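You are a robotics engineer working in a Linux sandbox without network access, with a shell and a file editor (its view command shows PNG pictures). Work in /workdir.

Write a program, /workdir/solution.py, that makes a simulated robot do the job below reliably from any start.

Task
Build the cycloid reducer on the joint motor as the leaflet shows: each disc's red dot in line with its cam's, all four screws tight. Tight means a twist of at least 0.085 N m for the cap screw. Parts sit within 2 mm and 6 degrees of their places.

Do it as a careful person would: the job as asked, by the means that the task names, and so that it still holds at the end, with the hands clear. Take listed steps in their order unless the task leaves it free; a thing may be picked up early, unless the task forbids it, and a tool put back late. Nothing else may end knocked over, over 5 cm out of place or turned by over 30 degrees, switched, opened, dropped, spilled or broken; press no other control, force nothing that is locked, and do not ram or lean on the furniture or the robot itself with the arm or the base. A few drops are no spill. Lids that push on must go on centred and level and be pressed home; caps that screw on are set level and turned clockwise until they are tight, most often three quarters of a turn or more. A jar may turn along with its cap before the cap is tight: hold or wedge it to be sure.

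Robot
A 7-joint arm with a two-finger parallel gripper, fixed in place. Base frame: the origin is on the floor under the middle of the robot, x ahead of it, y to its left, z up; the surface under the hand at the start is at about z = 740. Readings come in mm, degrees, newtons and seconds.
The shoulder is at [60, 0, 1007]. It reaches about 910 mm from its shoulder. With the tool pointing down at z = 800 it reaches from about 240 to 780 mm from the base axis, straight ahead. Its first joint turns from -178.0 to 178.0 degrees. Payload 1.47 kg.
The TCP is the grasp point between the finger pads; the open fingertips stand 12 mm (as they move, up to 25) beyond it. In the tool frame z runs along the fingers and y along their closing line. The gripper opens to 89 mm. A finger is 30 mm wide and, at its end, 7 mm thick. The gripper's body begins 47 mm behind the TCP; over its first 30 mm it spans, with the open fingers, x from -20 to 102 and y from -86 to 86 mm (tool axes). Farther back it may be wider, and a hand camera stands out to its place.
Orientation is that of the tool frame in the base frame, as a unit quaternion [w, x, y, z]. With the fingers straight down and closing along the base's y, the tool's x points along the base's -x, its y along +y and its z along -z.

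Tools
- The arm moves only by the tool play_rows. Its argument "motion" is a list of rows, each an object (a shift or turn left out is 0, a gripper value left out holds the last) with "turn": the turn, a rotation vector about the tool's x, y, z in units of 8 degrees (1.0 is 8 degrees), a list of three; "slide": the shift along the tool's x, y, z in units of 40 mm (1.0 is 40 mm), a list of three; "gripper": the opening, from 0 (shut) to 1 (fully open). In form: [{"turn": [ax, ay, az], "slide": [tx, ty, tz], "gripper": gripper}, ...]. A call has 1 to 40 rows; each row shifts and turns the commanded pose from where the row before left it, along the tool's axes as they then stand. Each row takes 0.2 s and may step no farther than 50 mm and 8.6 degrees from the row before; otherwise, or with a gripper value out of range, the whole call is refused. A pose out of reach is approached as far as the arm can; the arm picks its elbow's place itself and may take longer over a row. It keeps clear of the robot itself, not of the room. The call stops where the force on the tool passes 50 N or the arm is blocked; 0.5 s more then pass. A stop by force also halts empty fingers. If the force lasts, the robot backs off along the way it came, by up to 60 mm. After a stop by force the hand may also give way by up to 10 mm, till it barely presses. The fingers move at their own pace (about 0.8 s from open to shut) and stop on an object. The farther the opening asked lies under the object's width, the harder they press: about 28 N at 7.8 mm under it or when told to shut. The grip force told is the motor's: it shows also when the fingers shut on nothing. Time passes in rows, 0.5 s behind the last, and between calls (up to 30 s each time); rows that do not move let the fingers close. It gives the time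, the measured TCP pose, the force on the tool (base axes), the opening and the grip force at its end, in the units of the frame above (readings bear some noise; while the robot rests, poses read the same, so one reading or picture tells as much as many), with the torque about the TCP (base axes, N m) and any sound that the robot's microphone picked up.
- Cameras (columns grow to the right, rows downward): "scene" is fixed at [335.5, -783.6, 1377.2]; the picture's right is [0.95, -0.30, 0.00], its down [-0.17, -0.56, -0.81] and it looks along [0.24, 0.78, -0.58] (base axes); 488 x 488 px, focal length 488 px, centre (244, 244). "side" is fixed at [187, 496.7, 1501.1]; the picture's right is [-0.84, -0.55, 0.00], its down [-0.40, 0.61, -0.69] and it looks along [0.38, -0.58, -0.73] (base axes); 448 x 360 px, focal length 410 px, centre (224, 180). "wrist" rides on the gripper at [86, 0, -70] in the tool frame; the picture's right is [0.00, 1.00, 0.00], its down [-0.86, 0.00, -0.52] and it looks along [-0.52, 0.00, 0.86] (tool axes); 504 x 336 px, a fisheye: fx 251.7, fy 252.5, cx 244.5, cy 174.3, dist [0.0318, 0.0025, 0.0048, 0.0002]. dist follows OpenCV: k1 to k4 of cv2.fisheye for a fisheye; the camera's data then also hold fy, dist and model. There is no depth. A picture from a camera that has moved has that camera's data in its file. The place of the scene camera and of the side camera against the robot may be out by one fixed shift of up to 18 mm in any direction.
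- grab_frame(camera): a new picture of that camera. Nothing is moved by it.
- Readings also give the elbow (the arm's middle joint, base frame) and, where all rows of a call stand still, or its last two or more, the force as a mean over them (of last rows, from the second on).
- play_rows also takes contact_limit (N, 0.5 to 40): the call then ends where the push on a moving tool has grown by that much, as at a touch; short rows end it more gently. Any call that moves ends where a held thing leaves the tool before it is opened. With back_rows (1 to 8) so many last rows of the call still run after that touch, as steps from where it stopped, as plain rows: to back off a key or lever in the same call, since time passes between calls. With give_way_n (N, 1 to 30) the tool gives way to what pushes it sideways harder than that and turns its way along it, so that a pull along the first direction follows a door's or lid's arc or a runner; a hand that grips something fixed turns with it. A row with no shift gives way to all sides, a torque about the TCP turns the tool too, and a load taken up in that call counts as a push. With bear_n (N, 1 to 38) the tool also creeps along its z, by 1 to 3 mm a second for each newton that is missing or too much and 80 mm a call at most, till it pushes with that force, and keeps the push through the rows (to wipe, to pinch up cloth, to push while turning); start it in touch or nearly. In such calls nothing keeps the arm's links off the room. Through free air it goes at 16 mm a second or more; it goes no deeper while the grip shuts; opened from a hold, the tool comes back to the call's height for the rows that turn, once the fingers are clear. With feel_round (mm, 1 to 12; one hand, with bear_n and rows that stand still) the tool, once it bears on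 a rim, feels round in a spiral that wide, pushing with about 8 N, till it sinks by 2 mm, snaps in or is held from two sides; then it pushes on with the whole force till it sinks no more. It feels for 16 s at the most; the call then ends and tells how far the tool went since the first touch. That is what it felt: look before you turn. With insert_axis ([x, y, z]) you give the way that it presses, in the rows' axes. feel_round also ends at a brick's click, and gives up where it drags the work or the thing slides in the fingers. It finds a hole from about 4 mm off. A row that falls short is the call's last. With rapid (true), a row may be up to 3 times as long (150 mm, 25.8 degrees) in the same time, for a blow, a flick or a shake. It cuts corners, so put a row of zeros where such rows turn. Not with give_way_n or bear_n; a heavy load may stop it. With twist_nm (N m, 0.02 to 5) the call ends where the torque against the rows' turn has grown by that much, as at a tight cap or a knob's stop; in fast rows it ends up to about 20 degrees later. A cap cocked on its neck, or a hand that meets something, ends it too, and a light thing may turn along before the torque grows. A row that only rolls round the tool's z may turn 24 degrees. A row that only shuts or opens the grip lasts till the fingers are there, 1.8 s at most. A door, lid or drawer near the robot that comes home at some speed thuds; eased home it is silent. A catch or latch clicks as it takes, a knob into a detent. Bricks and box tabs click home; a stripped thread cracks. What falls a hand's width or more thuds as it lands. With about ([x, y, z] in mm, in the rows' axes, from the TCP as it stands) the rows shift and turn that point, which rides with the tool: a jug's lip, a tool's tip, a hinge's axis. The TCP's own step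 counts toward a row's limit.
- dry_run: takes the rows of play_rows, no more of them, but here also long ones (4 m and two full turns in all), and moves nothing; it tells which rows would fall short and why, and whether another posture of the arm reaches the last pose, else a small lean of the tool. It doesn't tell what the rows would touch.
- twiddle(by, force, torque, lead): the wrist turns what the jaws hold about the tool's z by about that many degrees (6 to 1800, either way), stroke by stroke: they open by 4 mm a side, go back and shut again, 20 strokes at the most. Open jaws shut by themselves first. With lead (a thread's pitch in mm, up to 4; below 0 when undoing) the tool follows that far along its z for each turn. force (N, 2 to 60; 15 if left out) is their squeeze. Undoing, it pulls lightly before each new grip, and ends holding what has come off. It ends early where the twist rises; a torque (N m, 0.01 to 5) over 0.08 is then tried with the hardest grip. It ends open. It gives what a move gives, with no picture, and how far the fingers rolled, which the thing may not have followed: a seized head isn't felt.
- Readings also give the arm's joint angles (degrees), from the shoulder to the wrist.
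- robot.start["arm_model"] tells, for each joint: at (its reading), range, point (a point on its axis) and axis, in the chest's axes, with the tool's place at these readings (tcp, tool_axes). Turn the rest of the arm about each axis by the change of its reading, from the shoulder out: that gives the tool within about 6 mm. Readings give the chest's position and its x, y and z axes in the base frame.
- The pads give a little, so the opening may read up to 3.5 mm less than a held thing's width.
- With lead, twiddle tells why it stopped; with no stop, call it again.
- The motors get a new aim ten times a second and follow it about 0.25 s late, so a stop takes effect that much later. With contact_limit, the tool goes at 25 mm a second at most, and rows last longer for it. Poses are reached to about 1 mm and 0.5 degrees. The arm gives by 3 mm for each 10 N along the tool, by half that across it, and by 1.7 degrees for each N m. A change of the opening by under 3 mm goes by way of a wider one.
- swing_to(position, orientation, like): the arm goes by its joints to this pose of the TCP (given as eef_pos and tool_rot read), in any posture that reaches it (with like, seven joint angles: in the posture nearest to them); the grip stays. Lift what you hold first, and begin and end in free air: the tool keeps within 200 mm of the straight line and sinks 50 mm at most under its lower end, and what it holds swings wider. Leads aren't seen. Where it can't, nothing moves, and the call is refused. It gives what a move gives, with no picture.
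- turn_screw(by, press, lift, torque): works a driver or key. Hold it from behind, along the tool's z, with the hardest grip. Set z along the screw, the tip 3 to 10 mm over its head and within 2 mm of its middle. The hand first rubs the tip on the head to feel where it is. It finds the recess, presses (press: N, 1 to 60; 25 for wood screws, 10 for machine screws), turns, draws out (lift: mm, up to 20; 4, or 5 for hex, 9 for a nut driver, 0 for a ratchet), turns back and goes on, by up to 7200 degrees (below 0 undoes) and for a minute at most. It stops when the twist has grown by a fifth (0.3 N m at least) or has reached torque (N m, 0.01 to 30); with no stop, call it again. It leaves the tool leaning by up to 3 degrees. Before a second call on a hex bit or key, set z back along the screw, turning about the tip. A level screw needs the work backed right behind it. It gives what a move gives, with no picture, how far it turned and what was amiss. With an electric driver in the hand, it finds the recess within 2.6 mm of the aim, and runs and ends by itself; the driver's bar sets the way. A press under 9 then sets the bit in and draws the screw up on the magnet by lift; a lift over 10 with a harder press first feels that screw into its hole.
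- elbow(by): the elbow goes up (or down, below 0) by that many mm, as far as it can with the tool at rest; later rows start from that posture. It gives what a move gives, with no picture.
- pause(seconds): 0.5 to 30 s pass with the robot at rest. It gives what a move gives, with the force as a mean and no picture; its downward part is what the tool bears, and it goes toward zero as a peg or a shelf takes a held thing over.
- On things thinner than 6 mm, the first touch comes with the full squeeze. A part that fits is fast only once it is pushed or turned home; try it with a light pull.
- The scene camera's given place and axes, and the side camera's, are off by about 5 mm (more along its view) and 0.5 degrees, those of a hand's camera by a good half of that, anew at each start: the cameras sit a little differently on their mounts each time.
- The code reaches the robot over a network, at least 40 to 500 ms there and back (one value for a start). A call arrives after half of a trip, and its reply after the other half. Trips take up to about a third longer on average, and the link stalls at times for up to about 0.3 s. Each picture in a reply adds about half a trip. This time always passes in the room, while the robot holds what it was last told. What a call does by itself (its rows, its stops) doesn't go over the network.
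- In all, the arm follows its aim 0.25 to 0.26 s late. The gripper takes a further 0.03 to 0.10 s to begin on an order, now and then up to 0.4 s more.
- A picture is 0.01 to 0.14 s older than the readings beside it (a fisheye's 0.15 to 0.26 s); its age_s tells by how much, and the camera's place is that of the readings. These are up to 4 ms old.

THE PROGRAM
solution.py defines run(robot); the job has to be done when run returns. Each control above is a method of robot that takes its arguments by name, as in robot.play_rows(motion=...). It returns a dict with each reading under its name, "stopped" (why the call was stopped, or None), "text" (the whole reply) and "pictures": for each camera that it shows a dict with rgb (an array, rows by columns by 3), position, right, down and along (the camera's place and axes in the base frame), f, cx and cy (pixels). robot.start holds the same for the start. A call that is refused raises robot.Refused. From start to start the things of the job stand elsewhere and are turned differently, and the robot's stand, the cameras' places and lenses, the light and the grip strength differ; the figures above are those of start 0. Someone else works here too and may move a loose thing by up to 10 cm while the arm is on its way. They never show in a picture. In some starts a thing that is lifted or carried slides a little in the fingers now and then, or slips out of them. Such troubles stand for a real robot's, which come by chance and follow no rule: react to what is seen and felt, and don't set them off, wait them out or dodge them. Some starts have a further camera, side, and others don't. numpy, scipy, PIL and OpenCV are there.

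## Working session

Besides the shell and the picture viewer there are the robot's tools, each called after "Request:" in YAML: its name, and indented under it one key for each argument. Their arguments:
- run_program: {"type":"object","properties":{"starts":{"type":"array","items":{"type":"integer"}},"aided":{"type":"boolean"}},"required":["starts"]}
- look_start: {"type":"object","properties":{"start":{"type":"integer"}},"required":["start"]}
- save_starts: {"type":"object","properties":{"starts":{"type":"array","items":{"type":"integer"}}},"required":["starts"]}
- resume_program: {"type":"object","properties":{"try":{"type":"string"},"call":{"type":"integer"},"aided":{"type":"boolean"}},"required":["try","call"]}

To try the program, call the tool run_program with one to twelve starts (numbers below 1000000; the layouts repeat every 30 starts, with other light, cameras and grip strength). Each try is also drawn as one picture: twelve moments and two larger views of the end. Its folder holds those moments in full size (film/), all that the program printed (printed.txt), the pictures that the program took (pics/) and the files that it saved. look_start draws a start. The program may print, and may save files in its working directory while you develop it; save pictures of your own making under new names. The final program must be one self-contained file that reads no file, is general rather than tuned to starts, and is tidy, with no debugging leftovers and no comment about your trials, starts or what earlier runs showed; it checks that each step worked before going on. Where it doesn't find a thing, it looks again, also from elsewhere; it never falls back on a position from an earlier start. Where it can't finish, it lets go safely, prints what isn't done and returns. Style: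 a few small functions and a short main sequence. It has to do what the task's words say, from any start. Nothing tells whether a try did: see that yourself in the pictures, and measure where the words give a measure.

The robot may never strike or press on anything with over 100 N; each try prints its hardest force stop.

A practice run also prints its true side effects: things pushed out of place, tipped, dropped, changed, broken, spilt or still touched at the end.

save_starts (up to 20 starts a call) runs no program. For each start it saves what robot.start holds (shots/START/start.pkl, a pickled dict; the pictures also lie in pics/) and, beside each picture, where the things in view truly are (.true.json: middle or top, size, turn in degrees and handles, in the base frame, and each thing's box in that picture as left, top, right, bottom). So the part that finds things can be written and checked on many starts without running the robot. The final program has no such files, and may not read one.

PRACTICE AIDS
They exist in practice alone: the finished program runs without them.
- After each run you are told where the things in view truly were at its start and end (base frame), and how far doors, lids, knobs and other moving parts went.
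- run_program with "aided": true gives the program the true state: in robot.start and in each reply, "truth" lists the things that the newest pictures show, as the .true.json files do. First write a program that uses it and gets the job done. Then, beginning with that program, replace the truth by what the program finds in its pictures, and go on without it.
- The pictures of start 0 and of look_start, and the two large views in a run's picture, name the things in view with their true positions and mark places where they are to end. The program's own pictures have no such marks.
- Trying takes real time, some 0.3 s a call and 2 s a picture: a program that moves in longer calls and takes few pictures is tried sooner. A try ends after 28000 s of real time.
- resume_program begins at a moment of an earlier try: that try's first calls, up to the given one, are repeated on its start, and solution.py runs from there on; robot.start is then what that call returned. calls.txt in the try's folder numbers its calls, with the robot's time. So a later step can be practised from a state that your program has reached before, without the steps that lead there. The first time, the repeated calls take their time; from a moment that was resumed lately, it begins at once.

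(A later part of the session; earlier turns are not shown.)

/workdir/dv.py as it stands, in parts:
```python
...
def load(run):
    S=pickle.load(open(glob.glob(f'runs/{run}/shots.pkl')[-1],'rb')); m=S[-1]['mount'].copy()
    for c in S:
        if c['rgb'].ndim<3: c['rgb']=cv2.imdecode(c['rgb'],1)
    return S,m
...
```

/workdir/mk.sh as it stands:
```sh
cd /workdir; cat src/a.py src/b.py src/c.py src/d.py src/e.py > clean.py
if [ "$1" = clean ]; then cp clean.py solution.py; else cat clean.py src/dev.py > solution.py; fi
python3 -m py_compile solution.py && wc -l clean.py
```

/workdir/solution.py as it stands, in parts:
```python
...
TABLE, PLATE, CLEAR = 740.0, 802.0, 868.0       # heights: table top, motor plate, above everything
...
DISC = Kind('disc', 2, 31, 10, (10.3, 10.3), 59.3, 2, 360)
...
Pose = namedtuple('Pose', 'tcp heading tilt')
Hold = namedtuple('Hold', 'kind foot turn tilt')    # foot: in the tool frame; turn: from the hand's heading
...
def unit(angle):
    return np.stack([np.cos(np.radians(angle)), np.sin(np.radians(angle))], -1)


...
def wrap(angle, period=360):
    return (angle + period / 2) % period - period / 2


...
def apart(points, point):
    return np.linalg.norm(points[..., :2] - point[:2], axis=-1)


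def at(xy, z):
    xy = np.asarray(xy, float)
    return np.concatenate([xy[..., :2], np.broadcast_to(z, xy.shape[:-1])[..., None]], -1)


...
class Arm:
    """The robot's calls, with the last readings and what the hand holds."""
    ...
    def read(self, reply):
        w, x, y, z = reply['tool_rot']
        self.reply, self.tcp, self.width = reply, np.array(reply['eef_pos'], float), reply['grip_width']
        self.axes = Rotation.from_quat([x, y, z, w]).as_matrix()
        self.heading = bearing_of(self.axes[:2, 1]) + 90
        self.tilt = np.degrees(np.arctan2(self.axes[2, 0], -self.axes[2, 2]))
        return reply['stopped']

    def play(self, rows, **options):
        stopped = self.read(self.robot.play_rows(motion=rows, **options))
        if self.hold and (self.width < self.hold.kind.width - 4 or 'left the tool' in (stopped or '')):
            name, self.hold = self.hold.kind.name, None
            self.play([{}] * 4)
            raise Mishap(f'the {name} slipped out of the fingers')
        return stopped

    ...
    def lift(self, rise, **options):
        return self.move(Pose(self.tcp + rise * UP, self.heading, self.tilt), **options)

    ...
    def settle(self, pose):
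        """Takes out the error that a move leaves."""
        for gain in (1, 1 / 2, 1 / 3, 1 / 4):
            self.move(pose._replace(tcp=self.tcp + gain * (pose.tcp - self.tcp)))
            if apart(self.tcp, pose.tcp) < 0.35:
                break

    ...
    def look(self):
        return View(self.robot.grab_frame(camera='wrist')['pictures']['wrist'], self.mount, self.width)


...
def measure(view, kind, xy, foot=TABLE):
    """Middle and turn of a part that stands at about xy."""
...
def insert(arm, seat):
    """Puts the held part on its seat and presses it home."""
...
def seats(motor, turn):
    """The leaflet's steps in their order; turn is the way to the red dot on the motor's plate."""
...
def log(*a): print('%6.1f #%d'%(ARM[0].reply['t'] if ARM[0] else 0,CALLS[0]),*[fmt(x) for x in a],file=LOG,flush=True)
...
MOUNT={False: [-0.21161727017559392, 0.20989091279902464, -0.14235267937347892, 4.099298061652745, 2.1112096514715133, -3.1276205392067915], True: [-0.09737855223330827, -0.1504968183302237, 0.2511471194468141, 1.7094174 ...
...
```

```bash
cd /workdir && cat > exp.py <<'EOF'
def yaws(arm,M):
    arm.robot.grab_frame(camera='wrist'); T=[t for t in TRUTH[0] if ('cam' in t['name'] or 'disc' in t['name']) and apart(np.array(t['centre']),M)<5]
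    T.sort(key=lambda t:(t['centre'][2]//8,'disc' in t['name'])); return ' '.join('%s%+d'%(t['name'][:2],wrap(t['yaw']+90,180)) for t in T)
def _run(robot):
    arm=Arm(robot); first=arm.tcp[0]>600
    arm.mount[:]=MOUNT[first]; M=np.array([607.,-69.95]); turn=270
    xy,t=measure(arm.look(),DISC,arm.tcp[:2]); arm.hold=Hold(DISC,(at(xy,TABLE)-arm.tcp)@arm.axes,t-arm.heading,0); seat=seats(M,turn)[1 if first else 3]
    insert(arm,seat); log('TRY in',yaws(arm,M)); arm.lift(.5); home=Pose(arm.tcp,arm.heading,0)
    row=lambda xy,z=0,r=0:{'slide':(at(xy,z)@arm.axes/40).tolist(),'turn':[0,0,-r/8]}
    Z=np.zeros(2); F=lambda:np.array([unit(turn),unit(turn+90)])@np.array(arm.reply['force'][:2])
    for k in range(18):
        side=unit(turn+90)*(-1)**k*1.3
        arm.play([row(side),row(Z,2),row(Z,2),row(Z,-2),row(Z,-2)]); y0=yaws(arm,M); arm.settle(home)
        mode=k//2%3; d=-unit(turn)*(1.2,1.2,1.8)[mode]
        if mode==1: arm.play([row(d),{},row(Z,0,4),row(Z,0,-7),row(Z,0,5),row(Z,0,-3),row(Z,0,1)])
        else: arm.play([row(d),row(Z,2),row(Z,2),row(Z,-2),row(Z,-2)])
        f=F(); y1=yaws(arm,M); arm.settle(home)
        log('TRY',mode,y0,'->',y1,'F',f,'->',yaws(arm,M))
EOF
sh mk.sh; python3 - <<'EOF'
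import pickle
m=[pickle.load(open(f'/workdir/runs/013_start{s}/shots.pkl','rb'))[-1]['mount'].tolist() for s in (60,72)]
open('/workdir/solution.py','a').write(f'MOUNT={dict(zip((False,True),m))}\n'+open('/workdir/exp.py').read())
EOF
sed -n '189,192p' runs/013_start60/calls.txt
```

```text
787 clean.py
189 304.3 s play_rows
190 305.9 s play_rows
191 306.1 s grab_frame
192 307.8 s play_rows
```

Request:
resume_program:
  try: "runs/013_start72"
  call: 127
  aided: true

```text
start 72: the program ran to its end; ended at 395 s after 218 calls; force stops 0; side effects: cy disc1 is still touched; picture: runs/016_start72/film.png
truly, at the start (base frame, mm): brass cam middle [632.0, -167.0, 745.0], turned -76.0 degrees; cycloid disc middle [731.0, -52.0, 745.0], turned -129.0 degrees; black cam middle [783.0, 207.0, 745.0], turned 94.0 degrees; cycloid disc middle [651.0, 257.0, 745.0], turned -83.0 degrees; steel roller middle [615.0, 86.0, 762.0], turned -2.0 degrees; steel roller middle [652.0, 155.0, 762.0], turned -65.0 degrees; steel roller middle [498.0, 252.0, 748.0], turned -167.0 degrees; steel roller middle [672.0, 116.0, 762.0], turned -49.0 degrees; steel roller middle [799.0, -88.0, 762.0], turned 170.0 degrees; steel roller middle [718.0, 112.0, 762.0], turned 62.0 degrees; steel roller middle [465.0, 49.0, 762.0], turned 21.0 degrees; steel roller middle [542.0, 286.0, 762.0], turned 93.0 degrees; output flange middle [565.0, -470.0, 767.0], turned -126.0 degrees; ball bearing middle [459.0, -62.0, 745.0], turned -150.0 degrees; reducer cover middle [715.0, -231.0, 767.0], turned -103.0 degrees; cap screw middle [544.0, -367.0, 772.0], turned -90.0 degrees
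truly, at the end (base frame, mm): brass cam middle [607.0, -72.0, 807.0], turned -90.0 degrees; cycloid disc middle [731.0, -52.0, 745.0], turned -129.0 degrees; black cam middle [783.0, 207.0, 745.0], turned 94.0 degrees; cycloid disc middle [607.0, -70.0, 807.0], turned -90.0 degrees; steel roller middle [615.0, 86.0, 762.0], turned -2.0 degrees; steel roller middle [652.0, 155.0, 762.0], turned -65.0 degrees; steel roller middle [498.0, 252.0, 748.0], turned -167.0 degrees; steel roller middle [672.0, 116.0, 762.0], turned -49.0 degrees; steel roller middle [799.0, -88.0, 762.0], turned 170.0 degrees; steel roller middle [718.0, 112.0, 762.0], turned 62.0 degrees; steel roller middle [465.0, 49.0, 762.0], turned 21.0 degrees; steel roller middle [542.0, 286.0, 762.0], turned 93.0 degrees; output flange middle [565.0, -470.0, 767.0], turned -126.0 degrees; ball bearing middle [459.0, -62.0, 745.0], turned -150.0 degrees; reducer cover middle [715.0, -231.0, 767.0], turned -103.0 degrees; cap screw middle [544.0, -367.0, 772.0], turned -90.0 degrees
```

Request:
resume_program:
  try: "runs/013_start60"
  call: 190
  aided: true

```text
start 60: the program ran to its end; ended at 484 s after 196 calls; force stops 0; side effects: cy disc0 is still touched; picture: runs/017_start60/film.png
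truly, at the start (base frame, mm): brass cam middle [739.0, -217.0, 745.0], turned 78.0 degrees; cycloid disc middle [438.0, 200.0, 745.0], turned 35.0 degrees; black cam middle [743.0, -131.0, 745.0], turned 166.0 degrees; cycloid disc middle [681.0, 86.0, 745.0], turned 107.0 degrees; steel roller middle [795.0, 105.0, 762.0], turned 17.0 degrees; steel roller middle [724.0, -2.0, 762.0], turned 153.0 degrees; steel roller middle [425.0, -71.0, 762.0], turned -124.0 degrees; steel roller middle [487.0, -92.0, 762.0], turned 12.0 degrees; steel roller middle [484.0, -15.0, 762.0], turned 51.0 degrees; steel roller middle [454.0, -20.0, 762.0], turned 82.0 degrees; steel roller middle [737.0, -82.0, 762.0], turned -130.0 degrees; steel roller middle [766.0, 80.0, 762.0], turned -178.0 degrees; output flange middle [524.0, -180.0, 767.0], turned -176.0 degrees; ball bearing middle [673.0, -148.0, 745.0], turned -3.0 degrees; reducer cover middle [729.0, -311.0, 767.0], turned -161.0 degrees; cap screw middle [544.0, -367.0, 772.0], turned -90.0 degrees
truly, at the end (base frame, mm): brass cam middle [607.0, -72.0, 807.0], turned -90.0 degrees; cycloid disc middle [608.0, -69.0, 818.0], turned 90.0 degrees; black cam middle [607.0, -68.0, 818.0], turned -90.0 degrees; cycloid disc middle [607.0, -71.0, 807.0], turned -90.0 degrees; steel roller middle [795.0, 105.0, 762.0], turned 17.0 degrees; steel roller middle [724.0, -2.0, 762.0], turned 153.0 degrees; steel roller middle [425.0, -71.0, 762.0], turned -124.0 degrees; steel roller middle [487.0, -92.0, 762.0], turned 12.0 degrees; steel roller middle [484.0, -15.0, 762.0], turned 51.0 degrees; steel roller middle [454.0, -20.0, 762.0], turned 82.0 degrees; steel roller middle [737.0, -82.0, 762.0], turned -130.0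 degrees; steel roller middle [766.0, 80.0, 762.0], turned -178.0 degrees; output flange middle [524.0, -180.0, 767.0], turned -176.0 degrees; ball bearing middle [673.0, -148.0, 745.0], turned -3.0 degrees; reducer cover middle [729.0, -311.0, 767.0], turned -161.0 degrees; cap screw middle [544.0, -367.0, 772.0], turned -90.0 degrees
```

```bash
cd /workdir; for r in runs/016* runs/017*; do echo $r; grep "TRY\|Error" $r/log.txt | cut -c8-200; done
```

```text
runs/016_start72
#9 TRY in br+1 cy+0
#23 TRY 0 br+2 cy+0 -> br+3 cy+0 F [0.1 -3.4] -> br+4 cy+0
#34 TRY 0 br+2 cy+0 -> br+0 cy+0 F [2.8 -2.2] -> br+0 cy+0
#44 TRY 1 br+2 cy+0 -> br+3 cy+0 F [4.0 0.3] -> br+3 cy+0
#57 TRY 1 br+0 cy+0 -> br+0 cy+0 F [3.7 -0.8] -> br+1 cy+0
#65 TRY 2 br+4 cy+0 -> br+5 cy+0 F [2.9 -4.1] -> br+5 cy+0
#78 TRY 2 br+3 cy+0 -> br+0 cy+0 F [3.8 -1.1] -> br+0 cy+0
#88 TRY 0 br+3 cy+0 -> br+5 cy+0 F [1.6 -4.1] -> br+5 cy+0
#100 TRY 0 br+0 cy+0 -> br+0 cy+0 F [1.7 -0.4] -> br+2 cy+0
#113 TRY 1 br+5 cy+0 -> br+4 cy+0 F [2.1 -2.3] -> br+5 cy+0
#126 TRY 1 br+0 cy+0 -> br+0 cy+0 F [3.9 0.0] -> br+1 cy+0
#135 TRY 2 br+2 cy+0 -> br+0 cy+0 F [3.5 -0.7] -> br+2 cy+0
#147 TRY 2 br+0 cy+0 -> br+0 cy+0 F [2.4 -1.0] -> br+1 cy+0
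#160 TRY 0 br+3 cy+0 -> br+4 cy+0 F [2.4 -2.5] -> br+4 cy+0
#172 TRY 0 br+0 cy+0 -> br+1 cy+0 F [1.8 -1.6] -> br+3 cy+0
#185 TRY 1 br+5 cy+0 -> br+5 cy+0 F [0.7 -0.8] -> br+0 cy+0
#195 TRY 1 br-6 cy+0 -> br+1 cy+0 F [1.9 -1.9] -> br+2 cy+0
#205 TRY 2 br+5 cy+0 -> br+5 cy+0 F [3.1 -3.9] -> br+5 cy+0
#218 TRY 2 br+2 cy+0 -> br+0 cy+0 F [5.5 -1.2] -> br+0 cy+0
runs/017_start60
#9 TRY in br+1 cy+0 bl+0 cy+1
#17 TRY 0 br+1 cy+0 bl-3 cy+1 -> br+1 cy+0 bl-3 cy+0 F [3.1 -6.9] -> br+1 cy+0 bl-4 cy+1
#30 TRY 0 br+1 cy+0 bl-4 cy+1 -> br+1 cy+0 bl+0 cy+0 F [1.8 -3.2] -> br+1 cy+0 bl+0 cy+1
#37 TRY 1 br-1 cy+0 bl-2 cy+1 -> br-1 cy+0 bl-5 cy+0 F [2.9 -4.2] -> br-1 cy+0 bl-5 cy+1
#47 TRY 1 br-1 cy+0 bl-1 cy+1 -> br+0 cy+0 bl-3 cy+1 F [2.5 -2.8] -> br+0 cy+0 bl-3 cy+1
#54 TRY 2 br+0 cy+0 bl-5 cy+1 -> br+0 cy+0 bl-5 cy+0 F [2.7 -5.5] -> br+0 cy+0 bl-5 cy+1
#65 TRY 2 br+0 cy+0 bl-2 cy+1 -> br+0 cy+0 bl-3 cy+1 F [4.9 -4.0] -> br+0 cy+0 bl-3 cy+1
#75 TRY 0 br+0 cy+0 bl-3 cy+1 -> br+0 cy+0 bl-4 cy+1 F [2.9 -5.5] -> br+0 cy+0 bl-4 cy+0
#88 TRY 0 br+0 cy+0 bl-3 cy+0 -> br+0 cy+0 bl-2 cy+1 F [4.4 -2.3] -> br+0 cy+0 bl-3 cy+1
#98 TRY 1 br+0 cy+0 bl-3 cy+1 -> br+0 cy+0 bl-4 cy+1 F [4.2 -4.9] -> br+0 cy+0 bl-4 cy+1
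#111 TRY 1 br+0 cy+0 bl-3 cy+1 -> br+0 cy+0 bl-1 cy+1 F [3.0 0.0] -> br+0 cy+0 bl-1 cy+1
#123 TRY 2 br+0 cy+0 bl-6 cy+0 -> br+0 cy+0 bl-5 cy+1 F [2.0 -3.4] -> br+0 cy+0 bl-5 cy+1
#134 TRY 2 br+0 cy+0 bl+0 cy+1 -> br+0 cy+0 bl-1 cy+1 F [2.8 -0.7] -> br+0 cy+0 bl-3 cy+1
#144 TRY 0 br+0 cy+0 bl-5 cy+1 -> br+0 cy+0 bl-4 cy+1 F [3.7 -4.2] -> br+0 cy+0 bl-4 cy+1
#153 TRY 0 br+0 cy+0 bl-2 cy+1 -> br+0 cy+0 bl-4 cy+1 F [0.3 -0.9] -> br+0 cy+0 bl-2 cy+1
#164 TRY 1 br+0 cy+0 bl-6 cy+1 -> br+0 cy+0 bl-4 cy+0 F [3.2 -3.4] -> br+0 cy+0 bl-3 cy+1
#176 TRY 1 br+0 cy+0 bl+0 cy+1 -> br+0 cy+0 bl-2 cy+1 F [0.8 -0.9] -> br+0 cy+0 bl-2 cy+1
#183 TRY 2 br+0 cy+0 bl-6 cy+1 -> br+0 cy+0 bl-5 cy+1 F [1.5 -4.7] -> br+0 cy+0 bl-5 cy+1
#196 TRY 2 br+0 cy+0 bl+0 cy+1 -> br+0 cy+0 bl+0 cy+1 F [3.7 -2.8] -> br+0 cy+0 bl+0 cy+0
```

```bash
cd /workdir && ls && cat mk.sh && cat src/a.py src/b.py
```

```text
__pycache__
cams.py
clean.py
det.py
dv.py
exp.py
lib0.py
lib1.py
lib2.py
mk.sh
mont.py
o1.txt
o2.txt
pics
rect.py
runs
sh.py
shots
solution.py
src
start0
t.py
t10.py
t11.py
t2.py
t3.py
t4.py
t5.py
t6.py
t7.py
t8.py
t9.py
up.py
v
vis0.py
cd /workdir; cat src/a.py src/b.py src/c.py src/d.py src/e.py > clean.py
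if [ "$1" = clean ]; then cp clean.py solution.py; else cat clean.py src/dev.py > solution.py; fi
python3 -m py_compile solution.py && wc -l clean.py
"""Builds the cycloid reducer on the joint motor. Lengths are in mm, angles in degrees."""
from collections import namedtuple

import cv2
import numpy as np
from scipy.optimize import least_squares
from scipy.spatial.transform import Rotation

TABLE, PLATE, CLEAR = 740.0, 802.0, 868.0       # heights: table top, motor plate, above everything
SHOULDER = np.array([60.0, 0.0, 1007.0])
CAMERA = np.array([86.0, 0.0, -70.0])           # in the tool frame
UP = np.array([0.0, 0.0, 1.0])
CELL = 1.5                                      # of the plans of the table
STANDING_TILT = 48                              # of a grip that can stand a lying part up

# rim: radius and height of a round edge; width, tips: the grip and its height; period: the part's symmetry
Kind = namedtuple('Kind', 'name count radius height rim width tips period')
COVER = Kind('cover', 1, 58, 54, (20.3, 53.5), 52, 45.5, 90)
FLANGE = Kind('flange', 1, 25, 55, (25, 30.5), 24, 38, 90)
BEARING = Kind('bearing', 1, 20, 10, (17.6, 9.5), 40, 3.5, 1)
BRASS = Kind('brass cam', 1, 10, 10, (10, 9.5), 20, 2, 360)
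BLACK = Kind('black cam', 1, 10, 10, (10, 9.5), 20, 2, 360)
DISC = Kind('disc', 2, 31, 10, (10.3, 10.3), 59.3, 2, 360)
ROLLER = Kind('roller', 8, 6, 44, (5.7, 43.5), 12, 33, 180)
LYING = Kind('lying roller', 8, 22, 12, None, 12, 1.5, 180)
SCREW = Kind('screw', 4, 5, 60, (4.5, 59.5), 10, 52, 1)

Part = namedtuple('Part', 'kind xy turn score')
Pose = namedtuple('Pose', 'tcp heading tilt')
Hold = namedtuple('Hold', 'kind foot turn tilt')    # foot: in the tool frame; turn: from the hand's heading
Seat = namedtuple('Seat', 'kind xy turn entry foot')


class Mishap(Exception):
    """A step went wrong in a way that another attempt may mend."""


class Stuck(Exception):
    """The job can't go on."""


# ---------------------------------------------------------------- geometry

def unit(angle):
    return np.stack([np.cos(np.radians(angle)), np.sin(np.radians(angle))], -1)


def bearing_of(vector):
    return np.degrees(np.arctan2(vector[1], vector[0]))


def wrap(angle, period=360):
    return (angle + period / 2) % period - period / 2


def azimuth(point):
    return bearing_of(point[:2] - SHOULDER[:2])


def apart(points, point):
    return np.linalg.norm(points[..., :2] - point[:2], axis=-1)


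def at(xy, z):
    xy = np.asarray(xy, float)
    return np.concatenate([xy[..., :2], np.broadcast_to(z, xy.shape[:-1])[..., None]], -1)


def around(count, start=0.0):
    return unit(start + np.arange(count) * 360 / count)


def hand_axes(heading, tilt=0.0):
    """Fingers down, the camera's side towards heading, the fingers tilted to that side."""
    return Rotation.from_euler('ZYX', [heading, -tilt, 180], degrees=True).as_matrix()


def eye_pose(eye, heading, tilt):
    return Pose(eye - hand_axes(heading, tilt) @ CAMERA, heading, tilt)


def finger_reach(opening):
    """How far the fingertips stand beyond the TCP."""
    return np.sqrt(56.7 ** 2 - ((opening - 17) / 2) ** 2) - 31.7


def hand_points(opening):
    """Points on the undersides of the fingers, the gripper, its camera and the wrist."""
    side, tip = opening / 2, finger_reach(opening)
    faces = [(-15, 15, side, side + 7, tip), (-15, 15, side, side + 13, tip - 15), (-15, 15, side, side + 18, tip - 35),
             (-8, 8, side, side + 32, tip - 52), (-8, 8, side, side + 45, tip - 68), (-22, 22, 0, 50, -47),
             (-37, 37, 0, 50, -62), (76, 112, 0, 15, -58), (-57, 0, 0, 18, -77), (-55, 55, 0, 55, -125)]
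    return np.array([(x, sign * y, z) for x0, x1, y0, y1, z in faces for sign in (-1, 1)
                     for x in np.linspace(x0, x1, 5) for y in np.linspace(y0, y1, 3)])


def overreach(pose):
    """1 where the pose is too far for the arm, -1 where it is too near, else 0."""
    down = hand_axes(pose.heading, pose.tilt)[:, 2]
    wrist = pose.tcp - 246.8 * down - SHOULDER
    span = np.hypot(wrist @ down, np.linalg.norm(np.cross(wrist, down)) - 76)
    return int(span > 628) - int(span < 170)


def within_reach(pose):
    while overreach(pose):
        pose = pose._replace(tcp=pose.tcp - 2 * overreach(pose) * at(unit(azimuth(pose.tcp)), 0))
    return pose


# ---------------------------------------------------------------- pictures

class View:
    """A picture with its camera; mount is the camera's small turn and shift on its seat."""

    def __init__(self, picture, mount, opening=None):
        self.picture, self.mount = picture, mount
        self.clear = picture['rgb'].max(2) > 0
        if opening is not None:
            row, column = np.indices(self.clear.shape)
            aside = abs(column - picture['cx'])
            self.clear &= (row < 190) | (row < 315) & ((aside < 0.9 * opening) | (aside > opening + row - 165))

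    def place(self):
        axes = np.column_stack([self.picture[name] for name in ('right', 'down', 'along')])
        turn = Rotation.from_rotvec(self.mount[:3], degrees=True).as_matrix()
        return self.picture['position'] + axes @ self.mount[3:], axes @ turn

    def project(self, points):
        lens, (eye, axes) = self.picture, self.place()
        x, y, z = np.moveaxis((points - eye) @ axes, -1, 0)
        scale = 1 / np.maximum(z, 1e-3)
        if 'dist' in lens:
            off_axis = np.hypot(x, y) + 1e-9
            angle = np.arctan2(off_axis, z)
            scale = angle * np.polyval([*lens['dist'][::-1], 1], angle ** 2) / off_axis
        return np.stack([lens['f'] * x * scale + lens['cx'],
                         lens.get('fy', lens['f']) * y * scale + lens['cy']], -1)

    def sample(self, points):
        """The colours at a table of points, and which of them are in sight."""
        pixels = np.float32(self.project(points))
        colour = cv2.remap(np.float32(self.picture['rgb']), pixels, None, cv2.INTER_CUBIC, None, cv2.BORDER_REPLICATE)
        return colour.clip(0), cv2.remap(np.uint8(self.clear), pixels, None, cv2.INTER_NEAREST) > 0


def tones(colour):
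    """Brightness, warmth (red over blue) and redness (against yellow), as logarithms."""
    red, green, blue = np.moveaxis(np.log(np.float32(colour) + 8), -1, 0)
    return np.array([(red + green + blue) / 3, red - blue, red - 2 * green + blue])


def grid(middle, half, step=CELL):
    line = np.arange(-half, half + step / 2, step)
    return np.stack(np.meshgrid(middle[0] + line, middle[1] + line), -1)


def disc(outer, inner=-1.0):
    distance = np.linalg.norm(grid((0, 0), np.ceil(outer / CELL) * CELL), axis=2)
    return np.uint8((distance <= outer) & (distance > inner))


def ring(plan, outer, inner=-1.0):
    """Mean of a plan over a ring round each cell."""
    kernel = disc(outer, inner)
    return cv2.filter2D(np.float32(plan), -1, kernel / kernel.sum())


def opened(mask, radius):
    """The mask without what is narrower than a disc."""
    return np.uint8(depth(depth(mask) <= radius) <= radius) & np.uint8(mask)


def depth(mask):
    """How far each cell lies inside a mask."""
    return CELL * cv2.distanceTransform(np.uint8(mask), cv2.DIST_L2, cv2.DIST_MASK_PRECISE)


def beside(plan, offsets):
    """The values of a plan at these offsets from each cell."""
    return np.array([cv2.warpAffine(plan, np.float32([[1, 0, -x], [0, 1, -y]]), plan.shape[::-1],
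                                    borderMode=cv2.BORDER_REPLICATE) for x, y in np.array(offsets) / CELL])


def blend(views, cells, z, score=lambda *planes: np.array(planes), doubt=1e-4):
    """Mean over the views of a score of their tones at height z; views from straight above count most."""
    total, weight = 0, doubt
    for view in views:
        eye = view.place()[0]
        colour, seen = view.sample(at(cells, z))
        share = seen * np.exp(-2 * ((cells - eye[:2]) ** 2).sum(2) / (eye[2] - z) ** 2)
        total, weight = total + share * score(*tones(colour)), weight + share
    return np.float32(total / weight)


def fit_circle(view, middle, z, radius, reach=1.5):
    """Middle of a level round edge near the one given."""
    normals = around(36)
    for span in (reach, 1.0, 1.0):
        offsets = np.arange(-span - 0.3, span + 0.35, 0.1)
        colour = np.sqrt(view.sample(at(middle + (radius + offsets[:, None]) * normals[:, None], z))[0] + 10)
        vivid = cv2.GaussianBlur(2 * colour - colour.mean(2, keepdims=True), (0, 1), 3)
        slope = np.linalg.norm(np.gradient(vivid, axis=1), axis=2)
        edge = offsets[3 + slope[:, 3:-3].argmax(1)]
        fit = least_squares(lambda q: normals @ q[:2] + q[2] - edge, np.zeros(3), loss='cauchy', f_scale=0.3)
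        middle = middle + fit.x[:2]
    return middle


def fit_holes(view, middle, turn, z, circle, radius):
    """Middle and turn of four holes on a circle."""
    for reach in (2.0, 1.0):
        holes = np.array([fit_circle(view, hole, z, radius, reach) for hole in middle + circle * around(4, turn)])
        middle = holes.mean(0)
        turn += np.mean(wrap(bearing_of((holes - middle).T) - turn, 90))
    return middle, turn


def dot_bearing(view, middle, z, radius):
    """The way from middle to a red dot about that far from it."""
    cells = grid(middle, radius + 4, 0.25)
    red, green, _ = np.moveaxis(cv2.GaussianBlur(view.sample(at(cells, z))[0], (0, 0), 2), 2, 0)
    redness = red - green
    band = abs(apart(cells, middle) - radius) < 1.5
    near = apart(cells, cells[band][redness[band].argmax()]) < 4
    weight = (redness[near] - (redness[band].max() + np.median(redness[band])) / 2).clip(0)
    return bearing_of(weight @ cells[near] / weight.sum() - middle)


# ---------------------------------------------------------------- the motor

def table_direction(view):
    """Azimuth of the middle of the blue table top."""
    light, warm, _ = tones(view.picture['rgb'])
    white = np.median(warm[light > np.percentile(light, 75)])
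    angles = np.arange(-150.0, 150.0)
    colour, seen = view.sample(at(SHOULDER[:2] + np.arange(330, 830, 5)[:, None, None] * unit(angles), TABLE))
    blue = seen & (tones(colour)[1] < white - 0.12)
    return np.percentile(angles[np.nonzero(blue)[1]], [3, 97]).mean()


def hole_pattern(dark, count, radius):
    """Per cell, the score and turn of a ring of dark holes with light between them."""
    turns = np.linspace(0, 360 / count, 12, endpoint=False)
    scores = np.array([np.sort(beside(dark, radius * around(count, turn)), 0)[:count // 3].mean(0)
                       - beside(dark, radius * around(count, turn + 180 / count)).mean(0) for turn in turns])
    return scores.max(0), turns[scores.argmax(0)]


def pits(light, warm, red):
    return cv2.morphologyEx(ring(light, 3), cv2.MORPH_BLACKHAT, disc(9)).clip(0, 0.25)


def find_plate(views, cells):
    """Middle of the eight holes in the motor's plate, the way to its red dot, and a score."""
    score, turn = hole_pattern(blend(views, cells, PLATE, pits, 0.1), 8, 35)
    best = np.unravel_index(score.argmax(), score.shape)
    ways = turn[best] + np.arange(0, 360, 45)
    rim = cells[best] + np.arange(41, 47)[:, None, None] * unit(np.ravel(ways[:, None] + np.arange(-4, 5)))
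    return cells[best], ways[blend(views, rim, PLATE)[2].max(0).argmax() // 9], score.max()


def plate_holes(middle, turn):
    """Roller holes, then screw holes."""
    return middle + np.vstack([35 * around(8, turn), 53.03 * around(4, turn + 45)])


def calibrate(views, middle, turn):
    """Fits the plate's place and the hand camera's mount (shared by the views) to the plate's holes."""
    mount, radii, z = views[0].mount, [6.9] * 8 + [3.6] * 4, PLATE - 0.7
    state = np.r_[mount, middle, turn]

    def misfit(q):
        mount[:] = q[:6]
        holes = at(plate_holes(q[6:8], q[8])[:count], z)
        errors = [view.project(holes) - found for view, found in zip(views, pixels)]
        return np.r_[np.ravel(errors) / 0.3, q[:3] / 0.3, q[3:6] / 3]

    for count, reach in ((8, 2.5), (12, 1.5), (12, 1.0)):
        pixels = []
        for view in views:
            holes = plate_holes(state[6:8], state[8])[:count]
            if count == 8:
                holes += find_plate([view], grid(middle, 60))[0] - middle
            found = [fit_circle(view, hole, z, radius, reach) for hole, radius in zip(holes, radii)]
            pixels.append(view.project(at(found, z)))
        state = least_squares(misfit, state, loss='soft_l1').x
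    return state[6:8], state[8], 0.3 * np.median(abs(misfit(state)))
```

```bash
cd /workdir && cat src/c.py src/d.py
```

```text
# ---------------------------------------------------------------- the arm

class Arm:
    """The robot's calls, with the last readings and what the hand holds."""

    def __init__(self, robot):
        self.robot, self.mount, self.hold = robot, np.zeros(6), None
        self.read(robot.start)

    def read(self, reply):
        w, x, y, z = reply['tool_rot']
        self.reply, self.tcp, self.width = reply, np.array(reply['eef_pos'], float), reply['grip_width']
        self.axes = Rotation.from_quat([x, y, z, w]).as_matrix()
        self.heading = bearing_of(self.axes[:2, 1]) + 90
        self.tilt = np.degrees(np.arctan2(self.axes[2, 0], -self.axes[2, 2]))
        return reply['stopped']

    def play(self, rows, **options):
        stopped = self.read(self.robot.play_rows(motion=rows, **options))
        if self.hold and (self.width < self.hold.kind.width - 4 or 'left the tool' in (stopped or '')):
            name, self.hold = self.hold.kind.name, None
            self.play([{}] * 4)
            raise Mishap(f'the {name} slipped out of the fingers')
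        return stopped

    def move(self, pose, opening=None, step=45, rest=0, **options):
        """Goes in a straight line, rolling the way that keeps the last joint in its range."""
        tcp, heading, tilt = within_reach(pose)
        first = azimuth(self.tcp) + wrap(self.heading - azimuth(self.tcp))
        last = azimuth(tcp) + wrap(heading - azimuth(tcp))
        way = tcp - self.tcp
        count = int(max(np.linalg.norm(way) / step, np.hypot(last - first, tilt - self.tilt) / 7.5)) + 1
        rows, axes = [], self.axes
        for share in np.arange(1, count + 1) / count:
            after = hand_axes(first + share * (last - first), self.tilt + share * (tilt - self.tilt))
            rows.append({'slide': (way @ axes / count / 40).tolist(),
                         'turn': (Rotation.from_matrix(axes.T @ after).as_rotvec(degrees=True) / 8).tolist()})
            axes = after
        if opening is not None:
            rows[0]['gripper'] = opening / 89
        rows += [{}] * rest
        return any(self.play(rows[i:i + 40], **options) for i in range(0, len(rows), 40))

    def lift(self, rise, **options):
        return self.move(Pose(self.tcp + rise * UP, self.heading, self.tilt), **options)

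    def travel(self, pose, opening=None, **options):
        """Goes to a pose by a way above everything on the table."""
        height = CLEAR + (max(26, np.linalg.norm(self.hold.foot)) if self.hold else 26)
        if self.tcp[2] < height - 5:
            self.lift(height - self.tcp[2])
        if pose.tcp[2] < height - 5:
            self.move(pose._replace(tcp=at(pose.tcp, height)), opening)
        if self.move(pose, opening, **options):
            raise Mishap('the hand met something on its way')

    def settle(self, pose):
        """Takes out the error that a move leaves."""
        for gain in (1, 1 / 2, 1 / 3, 1 / 4):
            self.move(pose._replace(tcp=self.tcp + gain * (pose.tcp - self.tcp)))
            if apart(self.tcp, pose.tcp) < 0.35:
                break

    def grip(self, opening):
        self.hold = None
        self.play([{'gripper': opening / 89}])

    def unwind(self, way):
        """Takes the posture with the elbow up and the camera outwards, well above the table."""
        self.lift(max(0, 1000 - self.tcp[2]))
        x, y, z, w = Rotation.from_matrix(hand_axes(way)).as_quat().tolist()
        place = at(SHOULDER[:2] + 400 * unit(way), 1030).tolist()
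        self.read(self.robot.swing_to(position=place, orientation=[w, x, y, z], like=[way, 0, 0, 110, 0, 70, 0]))

    def look(self):
        return View(self.robot.grab_frame(camera='wrist')['pictures']['wrist'], self.mount, self.width)


# ---------------------------------------------------------------- finding the parts

def bare_table(table):
    return lambda light, warm, red: (abs(warm - table[1] + 0.205) < 0.295) & (light > table[0] - 1)


def pale_spots(table):
    def score(light, warm, red):
        pale = ring(warm + light / 2, 2)
        steel = (ring(abs(red - table[2] - 0.05), 4.5) < 0.12) & (ring(light, 4) > table[0] - 0.35)
        return (steel * (ring(pale, 4.5) - np.sort(beside(pale, 9.5 * around(12)), 0)[-4])).clip(-0.05, 0.18)
    return score


def dark_spots(light, warm, red):
    return (np.sort(beside(light, 9 * around(12)), 0)[4] - ring(light, 4)).clip(0, 1)


def pale_bars(light, warm, bare):
    """Per cell, the score and the way of a roller lying there."""
    pale, turns, scores = ring(warm + light / 2, 3), np.arange(0, 180, 7.5), []
    for turn in turns:
        sides = 10 * around(2, turn + 90)
        ridge = np.minimum(pale - beside(pale, sides).max(0), beside(bare, sides).min(0))
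        along = beside(ridge, np.outer([-17, -8, 0, 8, 17, -30, 30], unit(turn)))
        scores.append(np.sort(along[:5], 0)[:2].mean(0) - along[5:].max(0).clip(0))
    return np.max(scores, 0), turns[np.argmax(scores, 0)]


def likeness(views, cells, table, bare):
    """For each kind, how much each cell looks like the middle of one (1 is just enough), and its turn."""
    light, warm, red = blend(views, cells, TABLE + 10)
    flange_warm, collar_light = blend(views, cells, TABLE + 31)[1], blend(views, cells, TABLE + 54)[0]
    holes = hole_pattern(-ring(light, 3), 4, 18.4)[0]
    bars, ways = pale_bars(light, warm, bare)
    return ways, {
        COVER: (ring(collar_light, 40, 23) - ring(collar_light, 19)) / 0.7,
        FLANGE: (ring(flange_warm, 34, 28) - ring(flange_warm, 24)) / 0.35,
        BEARING: (ring(red, 18, 14) - np.maximum(ring(red, 10), ring(red, 26, 22))) / 0.15,
        BRASS: np.minimum(ring(red, 18, 13) - ring(red, 9), ring(warm, 9) - ring(warm, 18, 13)) / 0.08,
        BLACK: np.minimum(ring(light, 17, 13) - ring(light, 9), 6 * (ring(red, 9, 3) - ring(red, 17, 12))) / 0.42,
        DISC: np.minimum(holes, 3 * (ring(warm, 27, 12) - ring(warm, 38, 33))) / 0.24,
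        LYING: bars / 0.22,
        ROLLER: blend(views, cells, TABLE + 44, pale_spots(table), 0.1) / 0.095,
        SCREW: blend(views, cells, TABLE + 60, dark_spots, 0.1) / 0.55}


def scan(views, cells, table, motor):
    """The loose parts in sight, and how surely each cell is bare table."""
    bare = blend(views, cells, TABLE + 4, bare_table(table), 0.1)
    sight = depth(blend(views, cells, TABLE + 30, lambda *_: 1.0, 0.1) > 0.4)
    room = np.minimum(apart(cells, motor) - 56, 870 - apart(cells, SHOULDER))
    ways, scores = likeness(views, cells, table, bare)
    parts = []
    for kind, score in scores.items():
        score = score * (sight > kind.radius + 8)
        if kind is not SCREW:
            score *= ring(bare, kind.radius + 15, kind.radius + 3) > 0.25
        for _ in range(kind.count + 3 * (kind.count > 2)):
            score *= room > min(0.7 * kind.radius, 15)
            best = np.unravel_index(score.argmax(), score.shape)
            if score[best] < 1:
                break
            parts.append(Part(kind, cells[best], ways[best], score[best]))
            room = np.minimum(room, apart(cells, cells[best]) - kind.radius)
    return parts, bare


def measure(view, kind, xy, foot=TABLE):
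    """Middle and turn of a part that stands at about xy."""
    z, turn = foot + kind.rim[1], 0.0
    xy = fit_circle(view, xy, z, kind.rim[0], 3.5 if kind in (DISC, FLANGE, COVER) else 2.0)
    if kind in (BRASS, BLACK):
        turn = dot_bearing(view, xy, z, 6.4)
    elif kind is DISC:
        xy, turn = fit_holes(view, xy, dot_bearing(view, xy, z, 22) + 45, z, 18.4, 4.8)
        turn -= 45
    elif kind is COVER:
        light = tones(view.sample(at(xy + 53 * around(360).reshape(4, 90, 2), z - 10))[0])[0].sum(0)
        xy, turn = fit_holes(view, xy, np.argmin(light + np.roll(light, 2) + np.roll(light, -2)), z - 10, 53, 3.6)
        turn -= 45
    return xy, turn


def pin_turn(view, foot, heading):
    """Turn of a held flange, from the pins that show past its rim against the table."""
    cells = grid(foot, 30, 0.3)
    light, warm, _ = tones(view.sample(at(cells, foot[2] + 1))[0])
    ahead = (cells - foot[:2]) @ unit(heading) > 5
    beyond = ahead & (abs(apart(cells, foot) - 25) < 3)
    light, warm = light - np.median(light[beyond]), warm - np.median(warm[beyond])
    shown = ahead & (cv2.erode(np.uint8(warm > -0.15), np.ones((5, 5))) > 0)
    cells, odd = cells[shown], (abs(light) + abs(warm))[shown].clip(0, 0.15)

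    def score(turn):
        gap = np.min([apart(cells, pin) for pin in foot[:2] + 18.4 * around(4, turn + 45)], 0)
        return (odd[gap < 2.5] - odd[abs(gap - 4.5) < 1.5].mean()).sum() / np.sqrt((gap < 2.5).sum() + 30)
    return max(np.arange(0, 90, 0.5), key=score)


# ---------------------------------------------------------------- the bench

class Bench:
    """What is known of the table: the motor, the heights of the fixed things, the loose parts."""

    def __init__(self, arm):
        self.arm, self.sweeps = arm, 0
        self.way = table_direction(View(arm.robot.start['pictures']['scene'], np.zeros(6)))
        self.cells = grid(SHOULDER[:2] + 520 * unit(self.way), 560)
        views = self.find_motor()
        self.table = np.median(blend(views, grid(self.motor, 150, 5), TABLE).reshape(3, -1), 1)
        self.chart(views)

    def sweep(self):
        """Pictures of the whole table, each time from other places."""
        shift, self.sweeps = (0, 8, -8)[self.sweeps % 3], self.sweeps + 1
        self.arm.unwind(self.way)
        views = []
        for radius, tilt, first, count in ((345, 8, -44, 5), (470, 15, 50, 6), (600, 28, -42, 7)):
            for way in self.way + shift + np.linspace(first, -first, count):
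                self.arm.move(Pose(at(SHOULDER[:2] + (radius + 2 * shift) * unit(way), 940), way, tilt), 0, rest=1)
                views.append(self.arm.look())
        return views

    def find_motor(self):
        """Finds the motor's plate, and tunes the hand camera on it."""
        for _ in range(3):
            views = self.sweep()
            middle, turn, score = find_plate(views, self.cells)
            if score < 0.1:
                continue
            close = []
            for heading, ahead, aside, z, tilt in (
                    (0, 0, 0, 1040, 15), (0, 0, 70, 970, 15), (0, 60, 0, 960, 0), (0, 0, -70, 970, 15),
                    (110, 15, 60, 970, 12), (110, 15, -50, 970, 12), (-110, 15, 50, 970, 12), (-110, 15, -60, 970, 12)):
                heading += azimuth(middle)
                eye = at(middle + ahead * unit(heading) + aside * unit(heading + 90), z)
                self.arm.move(eye_pose(eye, heading, tilt), 89, rest=2)
                close.append(self.arm.look())
            self.motor, self.turn, misfit = calibrate(close, *find_plate(close[:1], grid(middle, 70))[:2])
            if misfit < 0.5:
                return views
        raise Stuck('the motor was not found')

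    def chart(self, views):
        """Lists the loose parts and maps the heights of all else."""
        self.parts, bare = scan(views, self.cells, self.table, self.motor)
        _, patches, sizes, _ = cv2.connectedComponentsWithStats(opened(bare > 0.3, 8))
        open_table = np.uint8(patches == 1 + sizes[1:, -1].argmax())
        self.top = cv2.fillConvexPoly(0 * open_table, cv2.convexHull(cv2.findNonZero(open_table)), 1) > 0
        leaflet = opened((open_table == 0) & (apart(self.cells, SHOULDER) > 690), 60)
        orange = blend(views, self.cells, 855, lambda light, warm, red: warm > self.table[1] + 0.5, 0.02) > 0.6
        fixed = (bare < 0.3) & self.top
        for part in self.parts:
            fixed &= (part.kind is SCREW) | (apart(self.cells, part.xy) > part.kind.radius + 3)
        fixed = opened(fixed, 5)
        self.heights = TABLE + np.max([
            25 * fixed, 1.5 * depth(leaflet), 125 * cv2.dilate(opened(orange & (depth(self.top) > 60), 6), disc(12)),
            *(40 * fixed * (apart(self.cells, part.xy) < 35) for part in self.parts if part.kind is SCREW),
            *(rise * (apart(self.cells, self.motor) < radius) for rise, radius in ((120, 28), (108, 60)))], 0)

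    def risks(self, poses, opening, ignore=None):
        """For each pose, how near the hand comes to anything: 0 is well clear, 0.5 touches."""
        heights = self.heights
        for part in self.parts:
            if part is not ignore:
                heights = np.maximum(heights, (TABLE + part.kind.height) * (apart(self.cells, part.xy) < part.kind.radius))
        hand, blur = hand_points(opening), np.vstack([radius * around(8, 15 * radius) for radius in (2, 4, 7)])
        for pose in poses:
            points = pose.tcp + hand @ hand_axes(pose.heading, pose.tilt).T
            index = np.rint((points[:, None, :2] + blur - self.cells[0, 0]) / CELL).astype(int).clip(0, len(heights) - 1)
            hits = (heights[index[..., 1], index[..., 0]] > points[:, 2:] - 1).mean(1)
            yield hits.max() + hits.sum() / 50

    def safest(self, choices, opening, ignore=None):
        """The best of some (cost, pose) that the arm reaches."""
        choices = [(cost, pose) for cost, pose in choices if not overreach(pose._replace(tcp=pose.tcp + 50 * UP))
                   and not overreach(pose) and abs(wrap(pose.heading - azimuth(pose.tcp))) < 140]
        if not choices:
            raise Mishap('a part is out of reach')
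        costs = [cost + risk + abs(wrap(pose.heading - azimuth(pose.tcp))) / 3000
                 for (cost, pose), risk in zip(choices, self.risks([pose for _, pose in choices], opening, ignore))]
        return choices[np.argmin(costs)][1]

    def free_spot(self, near):
        """A bare place in easy reach."""
        room = depth(self.top & (self.heights == TABLE))
        for part in self.parts:
            room = np.minimum(room, apart(self.cells, part.xy) - part.kind.radius)
        worth = room.clip(0, 90) - apart(self.cells, near) / 20 - abs(apart(self.cells, SHOULDER) - 500).clip(110)
        return self.cells[np.unravel_index(worth.argmax(), worth.shape)]

    def look_round(self, xy):
        """Brings the list of parts up to date round a place."""
        way, views = azimuth(xy), []
        for aside in (50, -50):
            eye = at(xy + aside * unit(way + 90), 1000)
            self.arm.travel(eye_pose(eye, way, np.interp(apart(xy, SHOULDER), (400, 750), (12, 25))), 89, rest=1)
            views.append(self.arm.look())
        found = [part for part in scan(views, grid(xy, 150), self.table, self.motor)[0] if apart(part.xy, xy) < 70]
        self.parts = found + [old for old in self.parts if apart(old.xy, xy) > 60
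                              and all(apart(old.xy, new.xy) > 10 for new in found)]

    def look_down(self, xy, top):
        """A picture from straight above a place, from as low as is safe."""
        choices = [(z / 2000 + tilt / 1000 + apart(pose.tcp, within_reach(pose).tcp) / 200, within_reach(pose))
                   for z in (max(top + 135, 915), 950, 1000) for tilt in (12, 25) for turn in (0, -50, 50, -100, 100)
                   for pose in [eye_pose(at(xy, z), azimuth(xy) + turn, tilt)]]
        self.arm.travel(self.safest(choices, 89), 89, rest=2)
        return self.arm.look()

    def find(self, kinds):
        """One of these kinds of part, as just seen and measured from close by."""
        for attempt in range(3):
            if attempt:
                self.chart(self.sweep())
            for _ in range(8):
                known = [part for part in self.parts if part.kind in kinds]
                if not known:
                    break
                guess = max(known, key=lambda part: part.score)
                self.look_round(guess.xy)
                for i, part in enumerate(self.parts):
                    if part.kind in kinds and apart(part.xy, guess.xy) < 25:
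                        if part.kind is not LYING:
                            view = self.look_down(part.xy, TABLE + part.kind.height)
                            self.parts[i] = Part(part.kind, *measure(view, part.kind, part.xy), part.score)
                        return self.parts[i]
        raise Stuck(f'no {kinds[0].name} was found')
```

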